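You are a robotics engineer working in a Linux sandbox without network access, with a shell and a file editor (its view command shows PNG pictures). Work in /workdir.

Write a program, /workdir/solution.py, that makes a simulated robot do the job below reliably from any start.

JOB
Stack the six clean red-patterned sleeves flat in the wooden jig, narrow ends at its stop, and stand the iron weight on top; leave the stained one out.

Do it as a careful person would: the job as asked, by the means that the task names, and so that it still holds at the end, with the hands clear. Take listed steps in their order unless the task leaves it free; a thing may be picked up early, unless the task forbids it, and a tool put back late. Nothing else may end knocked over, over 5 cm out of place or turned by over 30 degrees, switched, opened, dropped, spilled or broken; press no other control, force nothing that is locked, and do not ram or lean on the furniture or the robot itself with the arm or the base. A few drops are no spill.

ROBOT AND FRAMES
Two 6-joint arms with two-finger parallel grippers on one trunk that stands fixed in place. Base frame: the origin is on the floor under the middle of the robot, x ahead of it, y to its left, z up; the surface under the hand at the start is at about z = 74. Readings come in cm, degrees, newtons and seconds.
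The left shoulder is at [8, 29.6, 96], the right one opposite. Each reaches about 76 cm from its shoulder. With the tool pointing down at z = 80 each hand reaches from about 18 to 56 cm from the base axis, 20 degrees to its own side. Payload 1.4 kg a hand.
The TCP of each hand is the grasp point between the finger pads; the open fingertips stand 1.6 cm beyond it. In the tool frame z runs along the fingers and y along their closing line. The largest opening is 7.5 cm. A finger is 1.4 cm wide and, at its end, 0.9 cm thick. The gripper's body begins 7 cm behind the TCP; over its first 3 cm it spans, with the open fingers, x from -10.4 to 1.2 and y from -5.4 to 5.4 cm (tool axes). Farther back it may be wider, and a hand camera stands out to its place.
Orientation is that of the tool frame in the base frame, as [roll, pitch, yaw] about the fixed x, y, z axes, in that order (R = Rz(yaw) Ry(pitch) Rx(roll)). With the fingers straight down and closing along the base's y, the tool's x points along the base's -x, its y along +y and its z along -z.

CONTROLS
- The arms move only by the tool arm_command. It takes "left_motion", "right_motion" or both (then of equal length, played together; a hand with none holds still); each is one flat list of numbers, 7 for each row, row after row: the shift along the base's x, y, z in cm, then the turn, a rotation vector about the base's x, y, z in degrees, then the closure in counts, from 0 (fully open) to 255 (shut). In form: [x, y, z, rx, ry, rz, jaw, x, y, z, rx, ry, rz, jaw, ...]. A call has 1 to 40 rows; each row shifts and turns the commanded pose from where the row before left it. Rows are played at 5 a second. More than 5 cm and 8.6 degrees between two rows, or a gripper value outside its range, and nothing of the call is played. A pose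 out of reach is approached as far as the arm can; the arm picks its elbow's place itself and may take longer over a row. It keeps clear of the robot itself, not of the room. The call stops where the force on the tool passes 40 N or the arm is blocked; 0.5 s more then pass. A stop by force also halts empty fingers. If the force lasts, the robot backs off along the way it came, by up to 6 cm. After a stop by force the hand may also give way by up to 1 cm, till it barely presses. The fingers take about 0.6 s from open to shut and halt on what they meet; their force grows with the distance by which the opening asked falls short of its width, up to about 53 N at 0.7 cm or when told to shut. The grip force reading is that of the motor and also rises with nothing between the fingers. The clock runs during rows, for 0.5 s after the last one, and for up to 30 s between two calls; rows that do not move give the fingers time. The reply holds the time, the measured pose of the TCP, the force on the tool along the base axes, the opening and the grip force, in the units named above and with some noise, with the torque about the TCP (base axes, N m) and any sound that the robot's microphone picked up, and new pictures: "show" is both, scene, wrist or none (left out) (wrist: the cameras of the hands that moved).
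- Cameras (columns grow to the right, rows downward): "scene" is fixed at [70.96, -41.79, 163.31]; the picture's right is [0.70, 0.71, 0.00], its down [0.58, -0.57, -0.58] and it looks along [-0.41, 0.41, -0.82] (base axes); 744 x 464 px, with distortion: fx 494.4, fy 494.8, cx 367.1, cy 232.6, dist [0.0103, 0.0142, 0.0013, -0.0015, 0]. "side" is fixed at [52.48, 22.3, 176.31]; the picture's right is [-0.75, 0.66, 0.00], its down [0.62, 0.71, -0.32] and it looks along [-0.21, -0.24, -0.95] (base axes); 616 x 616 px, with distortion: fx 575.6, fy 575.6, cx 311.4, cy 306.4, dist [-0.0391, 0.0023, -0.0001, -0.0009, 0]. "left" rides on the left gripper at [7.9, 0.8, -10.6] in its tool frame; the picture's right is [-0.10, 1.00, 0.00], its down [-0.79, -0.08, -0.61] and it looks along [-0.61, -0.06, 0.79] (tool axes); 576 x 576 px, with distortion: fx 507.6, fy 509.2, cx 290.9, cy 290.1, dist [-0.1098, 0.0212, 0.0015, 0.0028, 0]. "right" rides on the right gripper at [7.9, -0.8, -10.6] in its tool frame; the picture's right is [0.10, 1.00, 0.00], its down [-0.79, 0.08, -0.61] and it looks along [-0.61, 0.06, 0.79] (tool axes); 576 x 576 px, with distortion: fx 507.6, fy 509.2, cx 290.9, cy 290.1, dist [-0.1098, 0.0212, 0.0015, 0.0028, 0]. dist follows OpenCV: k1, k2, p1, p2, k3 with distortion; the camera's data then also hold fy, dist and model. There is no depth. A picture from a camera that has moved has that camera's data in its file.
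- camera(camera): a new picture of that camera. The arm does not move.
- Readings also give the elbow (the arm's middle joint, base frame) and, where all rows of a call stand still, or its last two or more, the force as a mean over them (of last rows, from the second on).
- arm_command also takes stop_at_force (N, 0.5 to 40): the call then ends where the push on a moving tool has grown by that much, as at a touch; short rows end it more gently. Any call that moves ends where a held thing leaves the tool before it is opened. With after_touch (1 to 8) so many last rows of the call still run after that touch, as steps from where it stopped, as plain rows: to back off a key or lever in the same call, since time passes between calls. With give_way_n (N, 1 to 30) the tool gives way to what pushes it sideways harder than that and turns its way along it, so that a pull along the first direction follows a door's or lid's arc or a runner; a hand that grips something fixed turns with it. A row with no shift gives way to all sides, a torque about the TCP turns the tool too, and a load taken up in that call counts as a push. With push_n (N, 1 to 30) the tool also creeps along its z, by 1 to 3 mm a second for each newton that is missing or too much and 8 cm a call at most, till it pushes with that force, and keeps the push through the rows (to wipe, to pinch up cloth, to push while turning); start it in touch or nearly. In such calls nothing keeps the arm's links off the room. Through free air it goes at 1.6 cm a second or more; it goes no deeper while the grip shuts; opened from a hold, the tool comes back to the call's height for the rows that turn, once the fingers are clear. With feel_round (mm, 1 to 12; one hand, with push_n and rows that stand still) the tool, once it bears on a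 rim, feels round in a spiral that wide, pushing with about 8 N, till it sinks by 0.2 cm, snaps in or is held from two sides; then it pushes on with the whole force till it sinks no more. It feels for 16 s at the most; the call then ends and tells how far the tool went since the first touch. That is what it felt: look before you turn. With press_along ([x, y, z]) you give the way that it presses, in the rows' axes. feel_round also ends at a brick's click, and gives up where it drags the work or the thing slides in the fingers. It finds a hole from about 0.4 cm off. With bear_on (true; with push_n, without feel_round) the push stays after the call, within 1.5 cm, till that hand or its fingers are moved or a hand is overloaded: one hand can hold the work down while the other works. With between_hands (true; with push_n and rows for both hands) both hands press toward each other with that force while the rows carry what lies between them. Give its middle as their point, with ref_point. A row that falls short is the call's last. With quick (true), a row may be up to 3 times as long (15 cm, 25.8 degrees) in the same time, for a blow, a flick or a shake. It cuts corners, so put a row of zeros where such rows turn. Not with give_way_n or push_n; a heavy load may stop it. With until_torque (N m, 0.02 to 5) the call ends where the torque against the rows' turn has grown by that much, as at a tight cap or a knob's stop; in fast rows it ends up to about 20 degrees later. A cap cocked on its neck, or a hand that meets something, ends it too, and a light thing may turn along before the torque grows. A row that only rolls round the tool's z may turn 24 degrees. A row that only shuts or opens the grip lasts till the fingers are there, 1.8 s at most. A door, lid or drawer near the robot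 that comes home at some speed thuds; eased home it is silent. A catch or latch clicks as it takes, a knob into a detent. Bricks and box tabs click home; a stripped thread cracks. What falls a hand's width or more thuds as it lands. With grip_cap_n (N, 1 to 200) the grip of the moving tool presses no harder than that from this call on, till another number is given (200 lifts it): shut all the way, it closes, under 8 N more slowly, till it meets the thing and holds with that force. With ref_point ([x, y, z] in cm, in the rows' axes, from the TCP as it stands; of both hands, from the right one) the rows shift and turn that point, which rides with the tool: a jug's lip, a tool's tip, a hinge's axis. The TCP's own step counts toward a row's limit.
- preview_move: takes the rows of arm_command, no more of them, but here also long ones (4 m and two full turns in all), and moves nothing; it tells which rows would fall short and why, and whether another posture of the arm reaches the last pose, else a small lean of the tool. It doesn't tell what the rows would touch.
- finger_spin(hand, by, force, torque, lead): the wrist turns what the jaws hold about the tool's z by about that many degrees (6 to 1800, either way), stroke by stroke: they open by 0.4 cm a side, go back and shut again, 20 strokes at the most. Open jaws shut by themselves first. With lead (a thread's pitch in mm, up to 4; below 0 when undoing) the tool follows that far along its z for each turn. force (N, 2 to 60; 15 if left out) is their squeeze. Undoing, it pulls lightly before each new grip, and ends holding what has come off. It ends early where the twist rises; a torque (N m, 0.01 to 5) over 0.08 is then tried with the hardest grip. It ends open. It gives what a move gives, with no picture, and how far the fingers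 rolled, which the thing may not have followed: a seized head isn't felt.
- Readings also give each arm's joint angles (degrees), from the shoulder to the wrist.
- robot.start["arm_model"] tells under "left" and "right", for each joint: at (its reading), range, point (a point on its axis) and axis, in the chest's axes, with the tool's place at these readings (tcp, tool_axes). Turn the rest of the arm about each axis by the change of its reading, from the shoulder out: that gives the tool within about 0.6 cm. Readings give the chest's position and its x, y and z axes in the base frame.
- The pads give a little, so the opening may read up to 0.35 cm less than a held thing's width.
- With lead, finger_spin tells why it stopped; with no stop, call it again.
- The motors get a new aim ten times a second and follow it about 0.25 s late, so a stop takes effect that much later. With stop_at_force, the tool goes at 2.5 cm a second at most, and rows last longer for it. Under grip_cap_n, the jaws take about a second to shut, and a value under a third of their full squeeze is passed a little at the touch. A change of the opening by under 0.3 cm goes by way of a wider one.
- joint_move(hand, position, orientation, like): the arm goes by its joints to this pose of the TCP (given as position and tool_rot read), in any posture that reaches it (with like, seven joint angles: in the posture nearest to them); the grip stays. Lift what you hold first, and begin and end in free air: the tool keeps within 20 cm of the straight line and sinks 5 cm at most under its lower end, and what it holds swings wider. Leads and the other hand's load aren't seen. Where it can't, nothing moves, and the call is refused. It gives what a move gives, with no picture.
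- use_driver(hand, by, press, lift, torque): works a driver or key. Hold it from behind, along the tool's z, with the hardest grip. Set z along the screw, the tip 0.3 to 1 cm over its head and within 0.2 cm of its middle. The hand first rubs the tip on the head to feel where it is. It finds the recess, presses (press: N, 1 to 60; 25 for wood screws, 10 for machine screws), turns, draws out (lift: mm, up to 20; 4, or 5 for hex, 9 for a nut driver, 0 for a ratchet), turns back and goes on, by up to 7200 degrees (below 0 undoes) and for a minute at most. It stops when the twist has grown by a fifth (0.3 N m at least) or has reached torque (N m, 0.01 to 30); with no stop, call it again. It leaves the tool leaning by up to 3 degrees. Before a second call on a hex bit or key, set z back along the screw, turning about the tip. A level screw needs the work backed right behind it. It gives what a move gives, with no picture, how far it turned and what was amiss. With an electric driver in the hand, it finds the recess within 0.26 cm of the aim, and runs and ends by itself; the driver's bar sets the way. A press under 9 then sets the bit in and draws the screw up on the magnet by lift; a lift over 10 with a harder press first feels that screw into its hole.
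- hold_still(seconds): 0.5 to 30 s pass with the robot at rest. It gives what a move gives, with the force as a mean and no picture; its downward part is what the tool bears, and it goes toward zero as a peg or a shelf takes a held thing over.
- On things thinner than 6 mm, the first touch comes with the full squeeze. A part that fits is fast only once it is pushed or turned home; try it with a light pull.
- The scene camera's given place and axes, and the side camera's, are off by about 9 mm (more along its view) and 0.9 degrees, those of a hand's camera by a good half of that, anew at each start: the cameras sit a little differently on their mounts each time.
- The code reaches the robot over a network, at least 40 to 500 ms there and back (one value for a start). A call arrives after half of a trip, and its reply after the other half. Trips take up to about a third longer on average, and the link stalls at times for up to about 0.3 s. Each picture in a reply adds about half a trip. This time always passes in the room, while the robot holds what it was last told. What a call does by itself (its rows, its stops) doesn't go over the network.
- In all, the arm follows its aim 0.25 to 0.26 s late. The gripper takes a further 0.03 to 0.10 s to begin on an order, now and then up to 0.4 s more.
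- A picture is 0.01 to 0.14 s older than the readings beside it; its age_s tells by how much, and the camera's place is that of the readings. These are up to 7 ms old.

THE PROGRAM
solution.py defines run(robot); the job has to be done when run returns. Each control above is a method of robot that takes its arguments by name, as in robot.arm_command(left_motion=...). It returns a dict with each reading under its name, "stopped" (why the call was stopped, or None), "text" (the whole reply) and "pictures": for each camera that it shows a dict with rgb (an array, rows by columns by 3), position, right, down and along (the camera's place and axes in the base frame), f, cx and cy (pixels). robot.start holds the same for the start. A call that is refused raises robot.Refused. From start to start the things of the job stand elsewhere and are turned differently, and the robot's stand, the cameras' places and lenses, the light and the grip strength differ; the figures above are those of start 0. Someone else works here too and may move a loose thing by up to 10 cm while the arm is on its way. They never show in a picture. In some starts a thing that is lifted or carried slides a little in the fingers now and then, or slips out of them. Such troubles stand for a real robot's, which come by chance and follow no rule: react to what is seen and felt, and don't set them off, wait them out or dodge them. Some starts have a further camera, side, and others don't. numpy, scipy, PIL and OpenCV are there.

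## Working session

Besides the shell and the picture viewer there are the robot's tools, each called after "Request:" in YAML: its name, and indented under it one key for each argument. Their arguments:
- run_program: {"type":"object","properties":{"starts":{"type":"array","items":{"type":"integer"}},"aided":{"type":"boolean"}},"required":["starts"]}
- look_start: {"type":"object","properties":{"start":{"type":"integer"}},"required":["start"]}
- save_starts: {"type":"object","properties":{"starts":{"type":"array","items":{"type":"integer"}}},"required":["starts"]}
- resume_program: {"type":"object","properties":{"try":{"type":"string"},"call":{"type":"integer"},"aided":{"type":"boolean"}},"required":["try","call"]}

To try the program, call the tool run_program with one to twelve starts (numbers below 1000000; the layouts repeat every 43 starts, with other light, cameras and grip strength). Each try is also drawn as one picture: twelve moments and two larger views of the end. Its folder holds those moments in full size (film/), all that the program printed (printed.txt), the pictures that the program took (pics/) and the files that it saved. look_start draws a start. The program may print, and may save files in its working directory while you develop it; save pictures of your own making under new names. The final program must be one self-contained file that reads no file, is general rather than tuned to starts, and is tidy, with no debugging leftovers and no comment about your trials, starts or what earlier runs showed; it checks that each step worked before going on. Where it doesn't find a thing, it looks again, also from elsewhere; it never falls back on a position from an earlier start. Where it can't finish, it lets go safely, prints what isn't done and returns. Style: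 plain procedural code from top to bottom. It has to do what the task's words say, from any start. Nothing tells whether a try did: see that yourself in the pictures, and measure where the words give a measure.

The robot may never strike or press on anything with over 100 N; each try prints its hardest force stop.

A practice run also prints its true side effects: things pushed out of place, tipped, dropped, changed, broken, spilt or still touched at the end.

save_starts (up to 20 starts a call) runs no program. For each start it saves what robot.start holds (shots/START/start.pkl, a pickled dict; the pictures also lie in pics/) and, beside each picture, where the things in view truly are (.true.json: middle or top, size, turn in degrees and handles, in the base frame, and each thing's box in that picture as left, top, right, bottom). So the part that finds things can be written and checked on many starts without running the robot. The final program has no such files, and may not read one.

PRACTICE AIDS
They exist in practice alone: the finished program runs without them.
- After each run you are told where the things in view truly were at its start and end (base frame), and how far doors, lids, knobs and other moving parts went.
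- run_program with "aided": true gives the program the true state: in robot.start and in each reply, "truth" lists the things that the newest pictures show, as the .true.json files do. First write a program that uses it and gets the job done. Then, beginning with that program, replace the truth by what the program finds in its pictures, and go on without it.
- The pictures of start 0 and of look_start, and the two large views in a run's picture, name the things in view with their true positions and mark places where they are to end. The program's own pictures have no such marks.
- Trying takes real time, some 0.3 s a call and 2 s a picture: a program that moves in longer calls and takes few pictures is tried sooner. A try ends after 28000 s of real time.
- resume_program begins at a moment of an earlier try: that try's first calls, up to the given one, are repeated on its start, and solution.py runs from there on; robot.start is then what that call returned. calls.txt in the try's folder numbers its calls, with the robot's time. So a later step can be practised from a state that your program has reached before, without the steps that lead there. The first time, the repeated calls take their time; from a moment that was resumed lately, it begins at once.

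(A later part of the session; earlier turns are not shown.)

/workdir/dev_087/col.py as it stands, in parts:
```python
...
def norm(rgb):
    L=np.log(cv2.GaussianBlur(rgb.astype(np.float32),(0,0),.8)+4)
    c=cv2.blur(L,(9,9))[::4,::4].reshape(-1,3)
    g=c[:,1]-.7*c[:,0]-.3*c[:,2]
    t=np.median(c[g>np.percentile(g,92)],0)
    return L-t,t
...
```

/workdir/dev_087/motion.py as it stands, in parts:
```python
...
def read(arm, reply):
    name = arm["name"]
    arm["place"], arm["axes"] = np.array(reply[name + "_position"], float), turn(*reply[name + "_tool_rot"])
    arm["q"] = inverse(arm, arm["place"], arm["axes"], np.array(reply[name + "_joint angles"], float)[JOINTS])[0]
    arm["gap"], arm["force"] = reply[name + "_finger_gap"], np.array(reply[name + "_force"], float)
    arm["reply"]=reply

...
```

Request:
run_program:
  starts: [135,136,139,140,146,147,150,151,152,153,154,155]

```text
start 135: the program ran to its end; ended at 613 s after 280 calls; force stops 0; side effects: none; picture: runs/088_start135/film.png
truly, at the start (base frame, cm): red-patterned sleeve middle [38.4, 39.2, 75.0]; red-patterned sleeve middle [38.7, 31.9, 75.0]; red-patterned sleeve middle [39.0, 25.1, 75.0]; red-patterned sleeve middle [38.4, 17.9, 75.0]; red-patterned sleeve middle [39.0, 4.0, 75.0]; red-patterned sleeve middle [38.4, -3.1, 75.0]; round iron weight middle [63.2, -19.2, 76.3], turned -78.0 degrees; red locking key middle [28.5, -37.0, 75.0], turned -83.0 degrees; steel printing frame middle [31.0, -54.5, 74.9], turned -90.0 degrees; red locking key middle [36.5, -37.0, 75.0], turned -98.0 degrees; spit picture block middle [47.8, -41.5, 75.2], turned -2.0 degrees; letter r block middle [47.8, -48.0, 75.2], turned -96.0 degrees; stained red-patterned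 sleeve middle [38.7, 11.2, 75.0]; letter a block middle [47.8, -35.0, 75.2], turned -87.0 degrees; letter a block middle [55.5, -46.1, 75.2], turned 88.0 degrees; letter o block middle [55.5, -40.5, 75.2], turned -85.0 degrees
truly, at the end (base frame, cm): red-patterned sleeve middle [38.8, -19.6, 75.5]; red-patterned sleeve middle [38.4, -19.5, 75.5]; red-patterned sleeve middle [38.5, -19.6, 75.4]; red-patterned sleeve middle [38.5, -19.6, 75.3]; red-patterned sleeve middle [38.4, -19.8, 75.3]; red-patterned sleeve middle [38.4, -19.3, 75.2]; round iron weight middle [39.2, -18.9, 77.8], turned -61.0 degrees; red locking key middle [28.5, -37.0, 75.0], turned -83.0 degrees; steel printing frame middle [31.0, -54.5, 74.9], turned -90.0 degrees; red locking key middle [36.5, -37.0, 75.0], turned -98.0 degrees; letter r block middle [47.8, -48.0, 75.2], turned -96.0 degrees; spit picture block middle [47.8, -41.5, 75.2], turned -2.0 degrees; letter a block middle [47.8, -35.0, 75.2], turned -87.0 degrees; yellow spacing bar middle [33.5, -72.0, 74.6], turned 2.0 degrees; stained red-patterned sleeve middle [38.3, 10.6, 75.0]; letter a block middle [55.5, -46.1, 75.2], turned 88.0 degrees

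start 136: the program ran to its end; ended at 472 s after 258 calls; force stops 0; side effects: none; picture: runs/088_start136/film.png
truly, at the start (base frame, cm): red-patterned sleeve middle [43.4, 39.2, 75.0]; red-patterned sleeve middle [43.7, 31.9, 75.0]; red-patterned sleeve middle [44.0, 25.1, 75.0]; red-patterned sleeve middle [43.4, 17.9, 75.0]; red-patterned sleeve middle [44.0, 3.9, 75.0]; red-patterned sleeve middle [43.4, -3.2, 75.0]; round iron weight middle [63.5, -12.7, 76.3], turned -23.0 degrees; red locking key middle [33.5, -37.0, 75.0], turned -83.0 degrees; red locking key middle [41.5, -37.0, 75.0], turned -98.0 degrees; steel printing frame middle [36.0, -54.5, 74.9], turned -90.0 degrees; stained red-patterned sleeve middle [43.7, 11.1, 75.0]; spit picture block middle [52.8, -41.5, 75.2], turned -2.0 degrees; letter r block middle [52.8, -48.0, 75.2], turned -96.0 degrees; letter a block middle [52.8, -35.0, 75.2], turned -87.0 degrees; letter o block middle [60.5, -40.6, 75.2], turned -85.0 degrees; letter a block middle [60.5, -46.1, 75.2], turned 88.0 degrees
truly, at the end (base frame, cm): red-patterned sleeve middle [43.5, -19.8, 75.5]; red-patterned sleeve middle [43.4, -19.9, 75.5]; red-patterned sleeve middle [43.4, -19.8, 75.4]; red-patterned sleeve middle [43.4, -19.4, 75.3]; red-patterned sleeve middle [43.5, -19.8, 75.3]; red-patterned sleeve middle [43.5, -19.6, 75.2]; round iron weight middle [42.7, -19.2, 77.8], turned -23.0 degrees; red locking key middle [33.5, -37.0, 75.0], turned -83.0 degrees; steel printing frame middle [36.0, -54.5, 74.9], turned -90.0 degrees; red locking key middle [41.5, -37.0, 75.0], turned -98.0 degrees; spit picture block middle [52.8, -41.5, 75.2], turned -2.0 degrees; letter r block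 middle [52.8, -48.0, 75.2], turned -96.0 degrees; letter a block middle [52.8, -35.0, 75.2], turned -87.0 degrees; stained red-patterned sleeve middle [43.5, 10.8, 75.0]; letter a block middle [60.5, -46.1, 75.2], turned 88.0 degrees; letter o block middle [60.5, -40.6, 75.2], turned -85.0 degrees

start 139: the program ran to its end; ended at 533 s after 257 calls; force stops 0; side effects: none; picture: runs/088_start139/film.png
truly, at the start (base frame, cm): red-patterned sleeve middle [43.4, 34.2, 75.0]; red-patterned sleeve middle [43.7, 26.9, 75.0]; red-patterned sleeve middle [44.0, 20.1, 75.0]; red-patterned sleeve middle [43.4, 12.9, 75.0]; red-patterned sleeve middle [44.0, -1.1, 75.0]; red-patterned sleeve middle [43.4, -8.2, 75.0]; round iron weight middle [63.2, -21.0, 76.3], turned -68.0 degrees; red locking key middle [33.5, -42.0, 75.0], turned -83.0 degrees; red locking key middle [41.5, -42.0, 75.0], turned -98.0 degrees; steel printing frame middle [36.0, -59.5, 74.9], turned -90.0 degrees; stained red-patterned sleeve middle [43.7, 6.1, 75.0]; spit picture block middle [52.8, -46.5, 75.2], turned -2.0 degrees; letter a block middle [52.8, -40.0, 75.2], turned -87.0 degrees; letter r block middle [52.8, -53.0, 75.2], turned -96.0 degrees; yellow spacing bar middle [38.5, -77.0, 74.6], turned 2.0 degrees; letter o block middle [60.5, -45.6, 75.2], turned -85.0 degrees
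truly, at the end (base frame, cm): red-patterned sleeve middle [43.6, -24.7, 75.5]; red-patterned sleeve middle [43.4, -24.7, 75.5]; red-patterned sleeve middle [43.4, -24.6, 75.4]; red-patterned sleeve middle [43.5, -24.5, 75.3]; red-patterned sleeve middle [43.5, -25.0, 75.3]; red-patterned sleeve middle [43.5, -24.7, 75.2]; round iron weight middle [43.3, -24.2, 77.8], turned -69.0 degrees; red locking key middle [33.5, -42.0, 75.0], turned -83.0 degrees; red locking key middle [41.5, -42.0, 75.0], turned -98.0 degrees; steel printing frame middle [36.0, -59.5, 74.9], turned -90.0 degrees; spit picture block middle [52.8, -46.5, 75.2], turned -2.0 degrees; letter a block middle [52.8, -40.0, 75.2], turned -87.0 degrees; letter r block middle [52.8, -53.0, 75.2], turned -96.0 degrees; stained red-patterned sleeve middle [44.1, 5.8, 75.0]; letter o block middle [60.5, -45.6, 75.2], turned -85.0 degrees; letter m block middle [60.5, -40.0, 75.2], turned -94.0 degrees

start 140: the program ran to its end; ended at 472 s after 258 calls; force stops 0; side effects: none; picture: runs/088_start140/film.png
truly, at the start (base frame, cm): red-patterned sleeve middle [43.4, 39.2, 75.0]; red-patterned sleeve middle [43.7, 31.9, 75.0]; red-patterned sleeve middle [44.0, 25.1, 75.0]; red-patterned sleeve middle [43.4, 17.9, 75.0]; red-patterned sleeve middle [44.0, 3.9, 75.0]; red-patterned sleeve middle [43.4, -3.2, 75.0]; round iron weight middle [70.1, -8.2, 76.3], turned -48.0 degrees; red locking key middle [33.5, -37.0, 75.0], turned -83.0 degrees; red locking key middle [41.5, -37.0, 75.0], turned -98.0 degrees; steel printing frame middle [36.0, -54.5, 74.9], turned -90.0 degrees; stained red-patterned sleeve middle [43.7, 11.1, 75.0]; spit picture block middle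 [52.8, -41.5, 75.2], turned -2.0 degrees; letter r block middle [52.8, -48.0, 75.2], turned -96.0 degrees; letter a block middle [52.8, -35.0, 75.2], turned -87.0 degrees; letter o block middle [60.5, -40.6, 75.2], turned -85.0 degrees; letter a block middle [60.5, -46.1, 75.2], turned 88.0 degrees
truly, at the end (base frame, cm): red-patterned sleeve middle [43.5, -19.6, 75.5]; red-patterned sleeve middle [43.5, -19.2, 75.5]; red-patterned sleeve middle [43.5, -19.3, 75.4]; red-patterned sleeve middle [43.4, -19.6, 75.3]; red-patterned sleeve middle [43.4, -19.9, 75.3]; red-patterned sleeve middle [43.5, -19.4, 75.2]; round iron weight middle [43.2, -19.3, 77.8], turned -27.0 degrees; red locking key middle [33.5, -37.0, 75.0], turned -83.0 degrees; steel printing frame middle [36.0, -54.5, 74.9], turned -90.0 degrees; red locking key middle [41.5, -37.0, 75.0], turned -98.0 degrees; letter r block middle [52.8, -48.0, 75.2], turned -96.0 degrees; spit picture block middle [52.8, -41.5, 75.2], turned -2.0 degrees; stained red-patterned sleeve middle [43.8, 10.3, 75.0]; letter a block middle [52.8, -35.0, 75.2], turned -87.0 degrees; letter a block middle [60.5, -46.1, 75.2], turned 88.0 degrees; letter o block middle [60.5, -40.6, 75.2], turned -85.0 degrees

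start 146: the program ran to its end; ended at 436 s after 249 calls; force stops 1, the hardest at 40 N; side effects: none; picture: runs/088_start146/film.png
truly, at the start (base frame, cm): red-patterned sleeve middle [43.4, 34.2, 75.0]; red-patterned sleeve middle [43.7, 26.9, 75.0]; red-patterned sleeve middle [44.0, 20.1, 75.0]; red-patterned sleeve middle [43.4, 12.9, 75.0]; red-patterned sleeve middle [44.0, -1.1, 75.0]; red-patterned sleeve middle [43.4, -8.2, 75.0]; round iron weight middle [63.5, -16.0, 76.3], turned -162.0 degrees; red locking key middle [33.5, -42.0, 75.0], turned -83.0 degrees; stained red-patterned sleeve middle [43.7, 6.1, 75.0]; red locking key middle [41.5, -42.0, 75.0], turned -98.0 degrees; steel printing frame middle [36.0, -59.5, 74.9], turned -90.0 degrees; spit picture block middle [52.8, -46.5, 75.2], turned -2.0 degrees; letter a block middle [52.8, -40.0, 75.2], turned -87.0 degrees; letter r block middle [52.8, -53.0, 75.2], turned -96.0 degrees; letter o block middle [60.5, -45.6, 75.2], turned -85.0 degrees; letter m block middle [60.5, -40.0, 75.2], turned -94.0 degrees
truly, at the end (base frame, cm): red-patterned sleeve middle [43.9, -24.9, 75.5]; red-patterned sleeve middle [43.5, -24.6, 75.5]; red-patterned sleeve middle [43.5, -24.3, 75.4]; red-patterned sleeve middle [43.5, -24.4, 75.3]; red-patterned sleeve middle [43.4, -24.6, 75.3]; red-patterned sleeve middle [43.5, -24.4, 75.2]; round iron weight middle [43.3, -24.5, 77.8], turned -165.0 degrees; red locking key middle [33.5, -42.0, 75.0], turned -83.0 degrees; red locking key middle [41.5, -42.0, 75.0], turned -98.0 degrees; steel printing frame middle [36.0, -59.5, 74.9], turned -90.0 degrees; spit picture block middle [52.8, -46.5, 75.2], turned -2.0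 degrees; letter a block middle [52.8, -40.0, 75.2], turned -87.0 degrees; letter r block middle [52.8, -53.0, 75.2], turned -96.0 degrees; stained red-patterned sleeve middle [42.9, 5.5, 75.0]; letter o block middle [60.5, -45.6, 75.2], turned -85.0 degrees; letter m block middle [60.5, -40.0, 75.2], turned -94.0 degrees

start 147: the program ran to its end; ended at 412 s after 234 calls; force stops 0; side effects: none; picture: runs/088_start147/film.png
truly, at the start (base frame, cm): red-patterned sleeve middle [43.4, 34.2, 75.0]; red-patterned sleeve middle [43.7, 26.9, 75.0]; red-patterned sleeve middle [44.0, 20.1, 75.0]; red-patterned sleeve middle [43.4, 12.9, 75.0]; red-patterned sleeve middle [44.0, -1.0, 75.0]; red-patterned sleeve middle [43.4, -8.1, 75.0]; round iron weight middle [69.3, -17.9, 76.3], turned 179.0 degrees; red locking key middle [33.5, -42.0, 75.0], turned -83.0 degrees; red locking key middle [41.5, -42.0, 75.0], turned -98.0 degrees; stained red-patterned sleeve middle [43.7, 6.2, 75.0]; steel printing frame middle [36.0, -59.5, 74.9], turned -90.0 degrees; spit picture block middle [52.8, -46.5, 75.2], turned -2.0 degrees; letter a block middle [52.8, -40.0, 75.2], turned -87.0 degrees; letter r block middle [52.8, -53.0, 75.2], turned -96.0 degrees; letter o block middle [60.5, -45.5, 75.2], turned -85.0 degrees; letter m block middle [60.5, -40.0, 75.2], turned -94.0 degrees
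truly, at the end (base frame, cm): red-patterned sleeve middle [44.0, -24.9, 75.5]; red-patterned sleeve middle [43.5, -24.5, 75.5]; red-patterned sleeve middle [43.5, -24.5, 75.4]; red-patterned sleeve middle [43.5, -24.8, 75.4]; red-patterned sleeve middle [43.4, -24.5, 75.3]; red-patterned sleeve middle [43.5, -24.2, 75.2]; round iron weight middle [79.1, -16.7, 76.3], turned 176.0 degrees; red locking key middle [33.5, -42.0, 75.0], turned -83.0 degrees; red locking key middle [41.5, -42.0, 75.0], turned -98.0 degrees; steel printing frame middle [36.0, -59.5, 74.9], turned -90.0 degrees; spit picture block middle [52.8, -46.5, 75.2], turned -2.0 degrees; letter a block middle [52.8, -40.0, 75.2], turned -87.0 degrees; letter r block middle [52.8, -53.0, 75.2], turned -96.0 degrees; stained red-patterned sleeve middle [43.2, 5.8, 75.0]; letter o block middle [60.5, -45.5, 75.2], turned -85.0 degrees; letter m block middle [60.5, -40.0, 75.2], turned -94.0 degrees
Not done: standing the weight on the stack, because the weight is out of reach.

start 150: the program ran to its end; ended at 496 s after 254 calls; force stops 0; side effects: none; picture: runs/088_start150/film.png
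truly, at the start (base frame, cm): red-patterned sleeve middle [38.4, 34.2, 75.0]; red-patterned sleeve middle [38.7, 26.9, 75.0]; red-patterned sleeve middle [39.0, 20.1, 75.0]; red-patterned sleeve middle [38.4, 12.9, 75.0]; red-patterned sleeve middle [39.0, -1.1, 75.0]; red-patterned sleeve middle [38.4, -8.2, 75.0]; round iron weight middle [65.6, -20.0, 76.3], turned -77.0 degrees; red locking key middle [28.5, -42.0, 75.0], turned -83.0 degrees; red locking key middle [36.5, -42.0, 75.0], turned -98.0 degrees; steel printing frame middle [31.0, -59.5, 74.9], turned -90.0 degrees; stained red-patterned sleeve middle [38.7, 6.1, 75.0]; spit picture block middle [47.8, -46.5, 75.2], turned -2.0 degrees; letter a block middle [47.8, -40.0, 75.2], turned -87.0 degrees; letter r block middle [47.8, -53.0, 75.2], turned -96.0 degrees; letter o block middle [55.5, -45.6, 75.2], turned -85.0 degrees; letter m block middle [55.5, -40.0, 75.2], turned -94.0 degrees
truly, at the end (base frame, cm): red-patterned sleeve middle [38.5, -24.5, 75.5]; red-patterned sleeve middle [38.4, -24.4, 75.5]; red-patterned sleeve middle [38.4, -24.6, 75.4]; red-patterned sleeve middle [38.4, -24.5, 75.3]; red-patterned sleeve middle [38.5, -24.7, 75.3]; red-patterned sleeve middle [38.5, -24.7, 75.2]; round iron weight middle [37.8, -24.2, 77.8], turned -76.0 degrees; red locking key middle [28.5, -42.0, 75.0], turned -83.0 degrees; red locking key middle [36.5, -42.0, 75.0], turned -98.0 degrees; steel printing frame middle [31.0, -59.5, 74.9], turned -90.0 degrees; spit picture block middle [47.8, -46.5, 75.2], turned -2.0 degrees; letter a block middle [47.8, -40.0, 75.2], turned -87.0 degrees; letter r block middle [47.8, -53.0, 75.2], turned -96.0 degrees; stained red-patterned sleeve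 middle [38.2, 5.8, 75.0]; letter o block middle [55.5, -45.6, 75.2], turned -85.0 degrees; letter m block middle [55.5, -40.0, 75.2], turned -94.0 degrees

start 151: the program ran to its end; ended at 596 s after 296 calls; force stops 0; side effects: none; picture: runs/088_start151/film.png
truly, at the start (base frame, cm): red-patterned sleeve middle [38.4, 49.2, 75.0]; red-patterned sleeve middle [38.7, 41.9, 75.0]; red-patterned sleeve middle [39.0, 35.1, 75.0]; red-patterned sleeve middle [38.4, 27.9, 75.0]; red-patterned sleeve middle [39.0, 13.9, 75.0]; red-patterned sleeve middle [38.4, 6.8, 75.0]; round iron weight middle [58.0, 3.4, 76.3], turned -26.0 degrees; steel printing frame middle [31.0, -44.5, 74.9], turned -90.0 degrees; red locking key middle [28.5, -27.0, 75.0], turned -83.0 degrees; red locking key middle [36.5, -27.0, 75.0], turned -98.0 degrees; stained red-patterned sleeve middle [38.7, 21.1, 75.0]; letter r block middle [47.8, -38.0, 75.2], turned -96.0 degrees; spit picture block middle [47.8, -31.5, 75.2], turned -2.0 degrees; letter a block middle [47.8, -25.0, 75.2], turned -87.0 degrees; letter a block middle [55.5, -36.1, 75.2], turned 88.0 degrees; letter s block middle [55.5, -41.7, 75.2], turned -93.0 degrees
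truly, at the end (base frame, cm): red-patterned sleeve middle [38.7, -9.3, 75.5]; red-patterned sleeve middle [38.4, -9.2, 75.5]; red-patterned sleeve middle [38.4, -9.9, 75.4]; red-patterned sleeve middle [38.6, -9.8, 75.3]; red-patterned sleeve middle [38.6, -9.9, 75.3]; red-patterned sleeve middle [38.5, -9.4, 75.2]; round iron weight middle [38.2, -9.9, 77.8], turned -49.0 degrees; steel printing frame middle [31.0, -44.5, 74.9], turned -90.0 degrees; yellow spacing bar middle [33.5, -62.0, 74.6], turned 2.0 degrees; red locking key middle [28.5, -27.0, 75.0], turned -83.0 degrees; red locking key middle [36.5, -27.0, 75.0], turned -98.0 degrees; letter r block middle [47.8, -38.0, 75.2], turned -96.0 degrees; spit picture block middle [47.8, -31.5, 75.2], turned -2.0 degrees; stained red-patterned sleeve middle [38.3, 20.8, 75.0]; spit picture block middle [55.5, -47.3, 75.2], turned 3.0 degrees; letter s block middle [55.5, -41.7, 75.2], turned -93.0 degrees

start 152: the program ran to its end; ended at 414 s after 237 calls; force stops 0; side effects: none; picture: runs/088_start152/film.png
truly, at the start (base frame, cm): red-patterned sleeve middle [43.4, 34.2, 75.0]; red-patterned sleeve middle [43.7, 26.9, 75.0]; red-patterned sleeve middle [44.0, 20.1, 75.0]; red-patterned sleeve middle [43.4, 12.9, 75.0]; red-patterned sleeve middle [44.0, -1.1, 75.0]; red-patterned sleeve middle [43.4, -8.2, 75.0]; round iron weight middle [62.9, -21.0, 76.3], turned -35.0 degrees; red locking key middle [33.5, -42.0, 75.0], turned -83.0 degrees; red locking key middle [41.5, -42.0, 75.0], turned -98.0 degrees; stained red-patterned sleeve middle [43.7, 6.1, 75.0]; steel printing frame middle [36.0, -59.5, 74.9], turned -90.0 degrees; spit picture block middle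 [52.8, -46.5, 75.2], turned -2.0 degrees; letter a block middle [52.8, -40.0, 75.2], turned -87.0 degrees; letter r block middle [52.8, -53.0, 75.2], turned -96.0 degrees; letter o block middle [60.5, -45.6, 75.2], turned -85.0 degrees; yellow spacing bar middle [38.5, -77.0, 74.6], turned 2.0 degrees
truly, at the end (base frame, cm): red-patterned sleeve middle [43.5, -24.8, 75.5]; red-patterned sleeve middle [43.5, -24.7, 75.5]; red-patterned sleeve middle [43.4, -24.2, 75.4]; red-patterned sleeve middle [43.5, -24.4, 75.3]; red-patterned sleeve middle [43.5, -24.7, 75.3]; red-patterned sleeve middle [43.6, -24.7, 75.2]; round iron weight middle [43.9, -24.3, 77.8], turned -36.0 degrees; red locking key middle [33.5, -42.0, 75.0], turned -83.0 degrees; red locking key middle [41.5, -42.0, 75.0], turned -98.0 degrees; steel printing frame middle [36.0, -59.5, 74.9], turned -90.0 degrees; spit picture block middle [52.8, -46.5, 75.2], turned -2.0 degrees; letter a block middle [52.8, -40.0, 75.2], turned -87.0 degrees; letter r block middle [52.8, -53.0, 75.2], turned -96.0 degrees; stained red-patterned sleeve middle [43.1, 5.2, 75.0]; letter o block middle [60.5, -45.6, 75.2], turned -85.0 degrees; letter m block middle [60.5, -40.0, 75.2], turned -94.0 degrees

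start 153: the program ran to its end; ended at 417 s after 239 calls; force stops 1, the hardest at 40 N; side effects: none; picture: runs/088_start153/film.png
truly, at the start (base frame, cm): red-patterned sleeve middle [38.4, 34.2, 75.0]; red-patterned sleeve middle [38.7, 26.9, 75.0]; red-patterned sleeve middle [39.0, 20.1, 75.0]; red-patterned sleeve middle [38.4, 12.9, 75.0]; red-patterned sleeve middle [39.0, -1.0, 75.0]; red-patterned sleeve middle [38.4, -8.1, 75.0]; round iron weight middle [64.7, -20.2, 76.3], turned 83.0 degrees; red locking key middle [28.5, -42.0, 75.0], turned -83.0 degrees; red locking key middle [36.5, -42.0, 75.0], turned -98.0 degrees; steel printing frame middle [31.0, -59.5, 74.9], turned -90.0 degrees; stained red-patterned sleeve middle [38.7, 6.2, 75.0]; spit picture block middle [47.8, -46.5, 75.2], turned -2.0 degrees; letter a block middle [47.8, -40.0, 75.2], turned -87.0 degrees; letter r block middle [47.8, -53.0, 75.2], turned -96.0 degrees; letter o block middle [55.5, -45.5, 75.2], turned -85.0 degrees; letter a block middle [55.5, -51.1, 75.2], turned 88.0 degrees
truly, at the end (base frame, cm): red-patterned sleeve middle [38.4, -24.9, 75.5]; red-patterned sleeve middle [38.5, -24.7, 75.5]; red-patterned sleeve middle [38.4, -24.5, 75.4]; red-patterned sleeve middle [38.4, -24.9, 75.3]; red-patterned sleeve middle [38.5, -24.6, 75.3]; red-patterned sleeve middle [38.5, -24.5, 75.2]; round iron weight middle [38.3, -24.2, 77.8], turned 84.0 degrees; red locking key middle [28.5, -42.0, 75.0], turned -83.0 degrees; red locking key middle [36.5, -42.0, 75.0], turned -98.0 degrees; steel printing frame middle [31.0, -59.5, 74.9], turned -90.0 degrees; spit picture block middle [47.8, -46.5, 75.2], turned -2.0 degrees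; letter a block middle [47.8, -40.0, 75.2], turned -87.0 degrees; letter r block middle [47.8, -53.0, 75.2], turned -96.0 degrees; stained red-patterned sleeve middle [38.2, 5.5, 75.0]; letter o block middle [55.5, -45.5, 75.2], turned -85.0 degrees; letter m block middle [55.5, -40.0, 75.2], turned -94.0 degrees

start 154: the program ran to its end; ended at 124 s after 65 calls; force stops 1, the hardest at 40 N; side effects: none; picture: runs/088_start154/film.png
truly, at the start (base frame, cm): red-patterned sleeve middle [43.4, 44.2, 75.0]; red-patterned sleeve middle [43.7, 36.9, 75.0]; red-patterned sleeve middle [44.0, 30.1, 75.0]; red-patterned sleeve middle [43.4, 22.9, 75.0]; red-patterned sleeve middle [44.0, 8.9, 75.0]; red-patterned sleeve middle [43.4, 1.8, 75.0]; round iron weight middle [63.6, -21.0, 76.3], turned 118.0 degrees; steel printing frame middle [36.0, -49.5, 74.9], turned -90.0 degrees; red locking key middle [33.5, -32.0, 75.0], turned -83.0 degrees; red locking key middle [41.5, -32.0, 75.0], turned -98.0 degrees; stained red-patterned sleeve middle [43.7, 16.1, 75.0]; letter r block middle [52.8, -43.0, 75.2], turned -96.0 degrees; spit picture block middle [52.8, -36.5, 75.2], turned -2.0 degrees; letter a block middle [52.8, -30.0, 75.2], turned -87.0 degrees; yellow spacing bar middle [38.5, -67.0, 74.6], turned 2.0 degrees; letter a block middle [60.5, -41.1, 75.2], turned 88.0 degrees
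truly, at the end (base frame, cm): red-patterned sleeve middle [43.4, 44.2, 75.0]; red-patterned sleeve middle [43.7, 36.9, 75.0]; red-patterned sleeve middle [44.0, 30.1, 75.0]; red-patterned sleeve middle [43.4, 22.9, 75.0]; red-patterned sleeve middle [43.5, -15.0, 75.3]; red-patterned sleeve middle [43.5, -14.7, 75.2]; round iron weight middle [63.6, -21.0, 76.3], turned 118.0 degrees; stained red-patterned sleeve middle [43.7, 16.4, 75.0]; red locking key middle [33.5, -32.0, 75.0], turned -83.0 degrees; red locking key middle [41.5, -32.0, 75.0], turned -98.0 degrees; letter a block middle [52.8, -30.0, 75.2], turned -87.0 degrees; spit picture block middle [52.8, -36.5, 75.2], turned -2.0 degrees; steel printing frame middle [36.0, -49.5, 74.9], turned -90.0 degrees; letter r block middle [52.8, -43.0, 75.2], turned -96.0 degrees; letter m block middle [60.5, -30.0, 75.2], turned -94.0 degrees; letter o block middle [60.5, -35.6, 75.2], turned -85.0 degrees
Not done: stacking the clean sleeves and standing the weight on them, because the left hand has caught in a sleeve.
Not done: taking the right hand clear, because the right arm is blocked.
Not done: taking the left hand clear, because the left arm is blocked.

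start 155: the program ran to its end; ended at 485 s after 287 calls; force stops 0; side effects: none; picture: runs/088_start155/film.png
truly, at the start (base frame, cm): red-patterned sleeve middle [43.4, 39.2, 75.0]; red-patterned sleeve middle [43.7, 31.9, 75.0]; red-patterned sleeve middle [44.0, 25.1, 75.0]; red-patterned sleeve middle [43.4, 17.9, 75.0]; red-patterned sleeve middle [44.0, 3.9, 75.0]; red-patterned sleeve middle [43.4, -3.2, 75.0]; round iron weight middle [61.7, -17.9, 76.3], turned -45.0 degrees; red locking key middle [33.5, -37.0, 75.0], turned -83.0 degrees; steel printing frame middle [36.0, -54.5, 74.9], turned -90.0 degrees; stained red-patterned sleeve middle [43.7, 11.1, 75.0]; red locking key middle [41.5, -37.0, 75.0], turned -98.0 degrees; spit picture block middle [52.8, -41.5, 75.2], turned -2.0 degrees; letter r block middle [52.8, -48.0, 75.2], turned -96.0 degrees; letter a block middle [52.8, -35.0, 75.2], turned -87.0 degrees; letter a block middle [60.5, -46.1, 75.2], turned 88.0 degrees; letter o block middle [60.5, -40.6, 75.2], turned -85.0 degrees
truly, at the end (base frame, cm): red-patterned sleeve middle [43.4, -20.0, 75.8]; red-patterned sleeve middle [43.4, -19.9, 75.5]; red-patterned sleeve middle [43.4, -19.5, 75.4]; red-patterned sleeve middle [43.4, -19.9, 75.4]; red-patterned sleeve middle [43.6, -20.0, 75.3]; red-patterned sleeve middle [43.4, -19.8, 75.2]; round iron weight middle [43.5, -19.4, 77.8], turned -42.0 degrees; red locking key middle [33.5, -37.0, 75.0], turned -83.0 degrees; steel printing frame middle [36.0, -54.5, 74.9], turned -90.0 degrees; red locking key middle [41.5, -37.0, 75.0], turned -98.0 degrees; letter r block middle [52.8, -48.0, 75.2], turned -96.0 degrees; spit picture block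 middle [52.8, -41.5, 75.2], turned -2.0 degrees; letter a block middle [52.8, -35.0, 75.2], turned -87.0 degrees; stained red-patterned sleeve middle [43.5, 10.7, 75.0]; letter a block middle [60.5, -46.1, 75.2], turned 88.0 degrees; letter o block middle [60.5, -40.6, 75.2], turned -85.0 degrees
```

```bash
cd /workdir; tail -32 runs/088_start147/log.txt | cut -c1-200; echo; grep -n "SLEEVE 2" -A400 runs/088_start154/log.txt | grep -vE "(left_|right_|chest|right joints|left joints)" | cut -c1-230
```

```text
  mv l t 381.5 err [-0.1   0.08 -0.2 ] [ 0.25  0.42 -0.05] F [-0.1 -1.   1.2] gap 0.0 
  mv l t 382.7 err [ 0.07 -0.08  0.52] [-0.35 -0.38  0.04] F [-1.2  0.5  5.6] gap 0.0 
   touch [ 0.08 -0.09 -0.39] -0.9091741826880966
  mv l t 384.1 err [ 0.61 -1.15  1.32] [-2.48 -1.82 -0.28] F [ 4.9 -7.   1.9] gap 0.0 
     short [-0.07  0.65 -0.  ] [ 4.9 -7.   1.9]
  mv l t 385.9 err [ 0.78 -1.01  1.28] [-2.15 -2.2  -0.04] F [ 3.8 -5.3  2.5] gap 0.0 
     short [-0.19  0.06 -0.  ] [ 3.8 -5.3  2.5]
  mv l t 387.5 err [ 1.13 -1.09  1.29] [-2.3  -2.86 -0.33] F [ 3.7 -5.9  3. ] gap 0.0 
     short [-0.4  0.1 -0. ] [ 3.7 -5.9  3. ]
  mv l t 388.5 err [ 0.68 -0.53  0.12] [-1.51 -1.82 -0.23] F [ 1.4  0.4 -2.3] gap 0.0 
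   made 0.99 
  mv l t 390.3 err [ 0.04  0.08 -0.  ] [-0.25 -0.07  0.06] F [ 6.5 -4.   0.2] gap 7.48 
   dump 42
   cam [0. 0. 0.] [-0.08  0.    0.13 -0.04 -0.03  0.03] 365 1.01
   sleeve 2 [-0.56 30.42 -0.46] [ 0.03 -0.    0.02 -0.07  0.13 -0.02] 400 [1.02 1.01] blot 9.375
  mv l t 393.4 err [0.32 0.03 0.01] [ 0.31 -1.35 -0.12] F [-0.3  0.5 -2.7] gap 7.48 
  mv r t 395.6 err [ 0.41 -0.07  0.14] [ 0.21 -1.24 -0.58] F [ 3.7 -4.4  2.6] gap 7.53 
   scene weight [ 68.63 -18.06  74.  ] 0.806858373830625 [39.55  6.35 74.  ]
   plan right 45 3 [ 68.63 -18.06  74.  ] [10.79  8.26]
  mv r t 399.5 err [-0.31 -0.09 -0.31] [-0.04  0.9  -0.39] F [ 0.6 -1.9  3.3] gap 7.53 
   dump 43
   cam [0. 0. 0.] [-0.17 -0.72 -0.89  0.89  1.12  0.37] 307 0.86
  mv r t 402.2 err [0.35 0.21 0.39] [ 0.47 -1.89  0.09] F [-5.9 -2.1 -0.8] gap 7.53 
  mv r t 403.8 err [ 0.14 -0.1   0.21] [ 0.21 -0.61 -0.19] F [0.3 0.4 2.6] gap 7.53 
   dump 44
   knob [-2.8 -1.4  0. ] 0.55 [-0.02 -1.22 -1.81] 0.92
   plan right 45 3 [ 68.62 -19.28  74.  ] [9.71 8.26]
  mv r t 406.6 err [-0.31  0.14 -0.43] [0.1  0.28 0.19] F [-9.7 -1.5  1.5] gap 7.53 
   dump 45
   knob [ 1.4 -0.7  0. ] 0.3 [7.09 0.51 0.27] 0.72
  mv r t 411.5 err [ 0.5  -0.15  0.34] [-0.46 -1.28 -0.69] F [ 0.2  1.  -3.3] gap 7.53 
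   scene weight [ 78.43 -17.36  74.  ] 0.7831799688079695 [49.36  6.97 74.  ]

82:SLEEVE 2
83-  mv r t 80.3 err [-0.34 -0.13 -0.05] [-0.36 -0.14  0.12] F [-5.3 -3.9  2.1] gap 7.47 
84-   dump 11
85-   cam [0. 0. 0.] [ 0.46 -0.01 -0.39 -1.02  0.08 -0.14] 135 0.99
86-   sleeve 2 [-0.   30.58  0.34] [ 0.    0.02 -0.   -0.16  0.02 -0.07] 160 [1.01 0.99] blot 9.0
87-  mv r t 84.1 err [ 0.71 -0.2  -0.22] [-0.11 -0.43 -1.52] F [-5.9  2.7 -0.8] gap 7.47 
88-  mv l t 87.0 err [ 0.09  0.07 -0.22] [ 0.63 -0.02  0.03] F [-4.8  3.1 -0.2] gap 7.48 
89-   dump 12
90-   cam [0. 0. 4.] [ 0.15  0.   -0.12  1.23 -0.82  3.43] 145 1.02
91-   sleeve 2 [-0.04 30.57  0.61] [ 0.06  0.   -0.12 -0.53  0.03 -0.22] 174 [1.04 1.01] blot 6.0625
92-   drag [-0.76 -7.2  -0.61] [11.38 -1.5   0.  ] (0, -8, np.float64(-28.88247195741951))
93-  mv l t 89.1 err [-0.48  0.28  0.16] [0.08 1.01 1.25] F [-5.2  3.6  0.4] gap 0.01 
94-  mv l t 90.3 err [-0.67  0.39 -0.22] [0.32 1.   0.07] F [-0.1  0.   2.1] gap 0.01 
95-  mv l t 91.5 err [ 0.65 -0.18  0.22] [-0.4  -0.91  0.13] F [-4.8  3.8  1.6] gap 0.01 
96-  mv l t 92.5 err [ 0.21 -0.03  0.16] [-0.06 -0.18  0.01] F [ 6.3 -2.1 -2.8] gap 0.01 
97-  mv l t 94.0 err [-0.27  0.15  0.27] [0.38 0.73 0.  ] F [0.2 0.5 6.9] gap 0.01 
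98-   touch [-0.29  0.16 -0.1 ] -0.37216537980798686
99-  mv l t 95.0 err [-0.28  0.14  0.75] [0.38 0.73 0.  ] F [0.2 0.4 9.3] gap 0.01 
100-   touch [-0.3   0.15 -0.12] -0.8721653798079869
101-  mv l t 96.3 err [0.53 1.06 1.19] [ 1.81 -0.18 -0.05] F [ 8.9  1.2 11.4] gap 0.01 
102-     short [-0.08 -1.26  0.  ] [ 8.9  1.2 11.4]
103-  mv l t 98.1 err [0.85 4.53 1.2 ] [ 1.63 -0.08  0.07] F [-19.3  25.4  10.6] gap 0.01 
104-     short [-0.35 -3.84 -0.  ] [-19.3  25.4  10.6]
105-  mv l t 99.4 err [ 0.11  0.67 -2.77] [ 1.86 -0.09  0.5 ] F [ 3.  -2.6 -9.9] gap 0.01 
106-   HOOKED 0
107-  mv l t 101.1 err [ 0.04  0.47 -1.99] [ 1.78 -0.05  0.18] F [ 3.2 -0.1 -7.9] gap 0.01 
108-   HOOKED 1
109-  mv l t 102.7 err [ 0.05  0.5  -1.99] [ 1.78 -0.04  0.28] F [ 3.3  0.2 -1.5] gap 0.07 
110-   HOOKED 0
111-  mv l t 104.4 err [ 0.05  0.5  -1.98] [ 1.91 -0.01  0.29] F [ 3.7 -0.3 -7.1] gap 0.37 
112-   HOOKED 2.5
113-  mv l t 106.0 err [ 0.05  0.54 -1.98] [ 1.92 -0.01  0.19] F [ 2.6 -1.4 -4.9] gap 0.11 
114-   HOOKED 0
115-  mv l t 107.7 err [ 0.05  0.53 -1.98] [ 1.91 -0.01  0.29] F [ 1.6 -0.8 -8. ] gap 0.32 
116-   HOOKED 5
117-  mv l t 109.3 err [ 0.03  0.49 -1.98] [1.83 0.04 0.18] F [ 1.6 -0.1 -3.4] gap 0.0 
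118-   HOOKED 0
119-  mv l t 110.9 err [ 0.03  0.52 -1.97] [1.83 0.04 0.28] F [ 2.7 -0.1 -9.1] gap 0.18 
120-   HOOKED 7.5
121-  mv r t 113.0 err [10.04 15.07 -7.85] [ 39.14  -5.11 -14.06] F [ 3.   2.6 -4.5] gap 7.47 stopped in row 7 (right hand): the arm was blocked; the commanded pose is now the measured one
122-   ROWS [[-0.61 -0.02  0.2  -0.51 -2.37 -1.51  0.  ]
123- [-0.97 -2.38  1.93 -6.24  0.4   2.03  0.  ]
124- [-1.49 -2.11  1.1  -5.75  0.86  2.02  0.  ]
125- [-1.48 -2.11  1.09 -5.75  0.87  2.05  0.  ]
126- [-1.48 -2.12  1.09 -5.75  0.87  2.06  0.  ]
127- [-1.47 -2.12  1.08 -5.75  0.87  2.08  0.  ]] [-19.8, 21.9, 0.0, 104.2, 58.8, 47.8, -8.5] t: 113.0
147-stops so far: 1
148-stopped in row 7 (right hand): the arm was blocked; the commanded pose is now the measured one
149-   RESYNC 19.73 ['stopped in row 7 (right hand): the arm was blocked; the commanded pose is now the measured one']
150-  mv r t 118.0 err [10.05 15.14 -7.88] [ 39.34  -5.08 -13.95] F [ 2.9  0.3 -0.9] gap 7.47 stopped in row 11 (right hand): the force on the tool changed by as much as was asked; the commanded pose now lies on the row's line, as
151-   ROWS [[-0.26  0.26  0.24  1.21 -1.54 -2.4   0.  ]
152- [-0.12 -1.33  0.89 -3.96 -0.58  1.75  0.  ]
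153- [-0.52 -0.74  0.39 -2.01  0.3   0.7   0.  ]
154- [-0.52 -0.74  0.39 -2.01  0.3   0.7   0.  ]
155- [-0.52 -0.74  0.39 -2.01  0.3   0.71  0.  ]
156- [-0.52 -0.74  0.39 -2.01  0.3   0.71  0.  ]] [-19.7, 22.0, 0.0, 104.2, 58.7, 47.6, -8.6] t: 118.0
176-stops so far: 1
177-stopped in row 11 (right hand): the force on the tool changed by as much as was asked; the commanded pose now lies on the row's line, as far along 
178-   RESYNC 19.8 ["stopped in row 11 (right hand): the force on the tool changed by as much as was asked; the commanded pose now lies on the row's line, as far along as the tool got"]
179-  mv l t 119.9 err [  8.59 -24.48 -22.32] [  0.17  -7.45 -28.6 ] F [ 2.9 -2.8 -1.8] gap 1.08 stopped in row 6 (left hand): the force on the tool passed its limit at 40 N (the readings are from after the stop); the commanded po
180-   ROWS [[-0.27  0.74  0.78  2.08 -0.08  0.33  0.  ]
181- [-0.39  0.23  2.78  0.15 -0.07  0.04  0.  ]
182- [-0.4   0.21  2.77  0.09 -0.04  0.03  0.  ]
183- [-1.53  2.89  0.77  0.17  2.28  2.75  0.  ]
184- [-0.79  2.41  1.36  0.01  0.72  2.89  0.  ]
185- [-0.79  2.4   1.36  0.01  0.71  2.89  0.  ]] [24.5, 39.6, 0.0, 101.0, 32.7, 90.5, -7.5] t: 119.9
205-stops so far: 2, the hardest at 40 N
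206-stopped in row 6 (left hand): the force on the tool passed its limit at 40 N (the readings are from after the stop); the commanded
207-   RESYNC 34.23 ['stopped in row 6 (left hand): the force on the tool passed its limit at 40 N (the readings are from after the stop); the commanded pose is now the measured one']
208-  mv l t 124.2 err [  8.46 -24.67 -22.3 ] [ -0.01  -7.29 -28.92] F [ 0.2  0.3 -2.7] gap 2.57 stopped in row 8 (left hand): the arm was blocked; the commanded pose is now the measured one
209-   ROWS [[ 0.53 -0.35  2.15 -0.84 -1.51 -0.11  0.  ]
210- [-0.26 -0.21  0.92 -0.78  0.37 -0.2   0.  ]
211- [-0.27 -0.23  0.93 -0.04  0.02 -0.48  0.  ]
212- [-0.15  0.03  0.93 -0.04  0.02 -0.04  0.  ]
213- [-0.15  0.03  0.93 -0.04  0.02 -0.04  0.  ]
214- [-0.15  0.03  0.93 -0.04  0.02 -0.04  0.  ]] [24.7, 39.6, 0.0, 100.9, 32.8, 90.4, -7.5] t: 124.2
234-stops so far: 3, the hardest at 40 N
235-stopped in row 8 (left hand): the arm was blocked; the commanded pose is now the measured one
236-   RESYNC 34.32 ['stopped in row 8 (left hand): the arm was blocked; the commanded pose is now the measured one']
```

View /workdir/runs/088_start154/film.png

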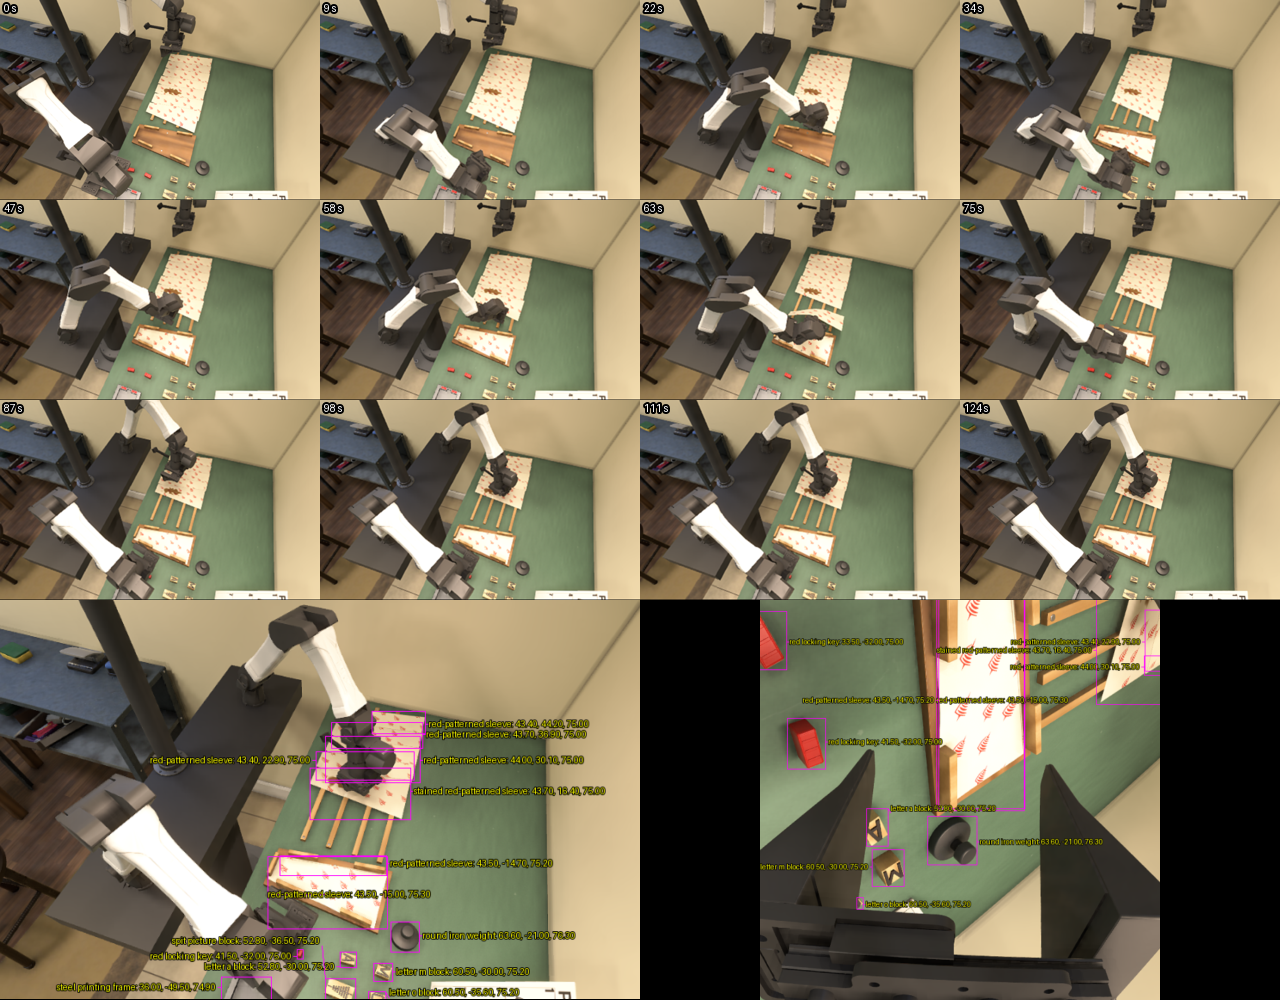

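```bash
cd /workdir && tail -24 runs/088_start154/calls.txt; cat dev/p4_snag.py; grep -n -E "stopped|HOOKED|STUCK" runs/088_start1{46,53}/log.txt | cut -c1-220
```

```text
42 77.2 s arm_command
43 80.3 s arm_command
44 84.1 s arm_command
45 87.0 s arm_command
46 89.1 s arm_command
47 90.3 s arm_command
48 91.5 s arm_command
49 92.5 s arm_command
50 94.0 s arm_command
51 95.0 s arm_command
52 96.3 s arm_command
53 98.1 s arm_command
54 99.4 s arm_command
55 101.1 s arm_command
56 102.7 s arm_command
57 104.4 s arm_command
58 106.0 s arm_command
59 107.7 s arm_command
60 109.3 s arm_command
61 110.9 s arm_command
62 113.0 s arm_command
63 118.0 s arm_command
64 119.9 s arm_command
65 124.2 s arm_command


def trial(arm, job, k, rail=11.0, dy=-1.5, press=1.2, dhead=0, lean=8, opening=0, way=-3.0, dx=0.35):
    jig = job["jig"]
    find_sleeve(arm, job, k)
    s = relative(jig, job["row"][k]); start = job["row"][k]
    crossing = s[1] + (rail - s[0]) * np.tan(np.radians(s[2]))
    point = into(s, (rail + dx, crossing + dy, 0))
    goal = start + [0, way, 0]
    w = outof(goal, point) - outof(start, point); midway = outof(start, point) + w / 2
    heading = -max(-bearing(arm, midway), 75 * ramp(midway[0], 36.5, 26.5)) - start[2] + dhead
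    press0 = press
    press *= min(1, np.linalg.norm(from_shoulder(arm, midway)) / 39) ** 1.5
    tilt = (0, -lean, heading)
    x, y, z = np.add(point, [0, 0, 0]) + turn(z=heading) @ turn(y=-lean) @ [0.2, 0, 0]
    at = lambda pose, p: (tip_at(pose, p, tilt))
    move(arm, [at(start, (x, y, z + 5))], opening, rest=0)
    arrive(arm, at(start, (x, y, z + arm["level"] + 1.4)), 0.5)
    arm["level"] = touch(arm, start, (x, y, z + arm["level"] - min(0.7, press)), tilt) - z
    f0 = arm["force"]
    z += arm["level"]
    ahead = -press * give(arm, w)
    x, y = tip_of(arm, start)[:2]; p0 = arm["place"]
    place, axes = at(goal, (x, y, z))
    move(arm, [(place + ahead, axes)], step=1.2, free=False)
    f1, moved = arm["force"], arm["place"] - p0
    low = arm["place"]
    move(arm, [(low + [0, 0, 3], axes)], step=2, rest=2, free=False)
    note('TRIAL', dict(rail=rail, dy=dy, press=press0, dhead=dhead, lean=lean, opening=opening, dx=dx), 'sleeve', s, 'pt', point[:2], 'lvl %.2f' % arm["level"], 'F0', f0, 'moved', moved, 'F', f1, 'lift %.1f' % (arm["place"][2] - low[2]), arm["force"][2])
    lift_off(arm, axes)
    job["row"][k] = start + np.r_[moved[:2], 0]
    return np.linalg.norm(moved[:2]) > 1.5


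def run(robot):
    import pickle
    left, job = pickle.load(open('/workdir/runs/072_start86/d21.pkl', 'rb'))
    left["robot"] = robot
    read(left, robot.start)
    left["aim"] = forward(left, left["motors"])[:2]
    job["row"][4] = absolute(job["jig"], (0.65, 44.2, -0.85))
    note('start', left["place"], left["gap"])
    for options in TRIALS:
        trial(left, job, 4, **options)


TRIALS = [{}, dict(press=0.4), dict(dy=1.5), dict(rail=18.0), dict(rail=4.0), dict(way=3), {}]
runs/088_start146/log.txt:392:  mv r t 339.9 err [ 0.08  2.52 -6.01] [-0.09 -0.22  0.14] F [-1.8 -0.4  3.4] gap 0.17 stopped in row 4 (right hand): the force on the tool passed its limit at 40 N (the readings are from af
runs/088_start146/log.txt:419:stopped in row 4 (right hand): the force on the tool passed its limit at 40 N (the readings are from after the stop); the commanded po
runs/088_start146/log.txt:420:   RESYNC 6.51 ['stopped in row 4 (right hand): the force on the tool passed its limit at 40 N (the readings are from after the stop); the commanded pose is now the measured one']
runs/088_start153/log.txt:373:  mv r t 323.0 err [-0.12  2.05 -4.89] [-0.31 -0.54  0.23] F [-2.  -2.1  2.5] gap 0.17 stopped in row 5 (right hand): the force on the tool passed its limit at 40 N (the readings are from af
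runs/088_start153/log.txt:400:stopped in row 5 (right hand): the force on the tool passed its limit at 40 N (the readings are from after the stop); the commanded pose
runs/088_start153/log.txt:401:   RESYNC 5.3 ['stopped in row 5 (right hand): the force on the tool passed its limit at 40 N (the readings are from after the stop); the commanded pose is now the measured one']
```

```bash
cd /workdir && python3 - <<'E'
import glob,re,numpy as np
rows=[]
for f in sorted(glob.glob('runs/0[6-8]*/log.txt')):
    run=f.split('/')[1]
    if run[:3] not in ('065','070','072','075','087','088'): continue
    L=open(f).read().split('\n')
    i=0
    while i<len(L):
        if L[i].startswith('   drag'):
            a=re.findall(r'\[([^\]]*)\]',L[i]); way=np.array(a[0].split(),float); pt=a[1]
            tilt=re.findall(r'\((0, .*)\)',L[i])[0].replace('np.float64','')
            j=i+1; sh=[];tf=[];arm=None;lev=None
            while j<len(L) and not L[j].startswith(('   drag','   dump','   made')):
                if L[j].startswith('  mv'): arm=L[j].split()[1]; last=L[j]
                if L[j].startswith('   touch'):
                    tf.append(np.array(re.findall(r'F \[([^\]]*)\]',last)[0].split(),float)[2])
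                if L[j].startswith('     short'):
                    b=re.findall(r'\[([^\]]*)\]',L[j]); sh.append((np.array(b[0].split(),float),np.array(b[1].split(),float)))
                j+=1
            bad=any(np.linalg.norm(s)>2.2 or np.linalg.norm(F[:2])>20 for s,F in sh)
            rows.append((run,arm,way,pt,tilt,tf,sh,bad))
        i+=1
print(len(rows),sum(r[-1] for r in rows))
for r in rows:
    if r[-1]: print(r[0],r[1],r[2],r[3],r[4][:14],r[5],[(s[:2].round(1).tolist(),F.tolist()) for s,F in r[6]])
for arm in 'lr':
    z=np.array([max(F[2] for s,F in r[6]) for r in rows if r[1]==arm and not r[-1] and r[6]])
    print(arm,len(z),np.percentile(z,[5,25,50,75,90,95,99]))
E
```

```text
Traceback (most recent call last):
  File "<stdin>", line 10, in <module>
IndexError: list index out of range
```

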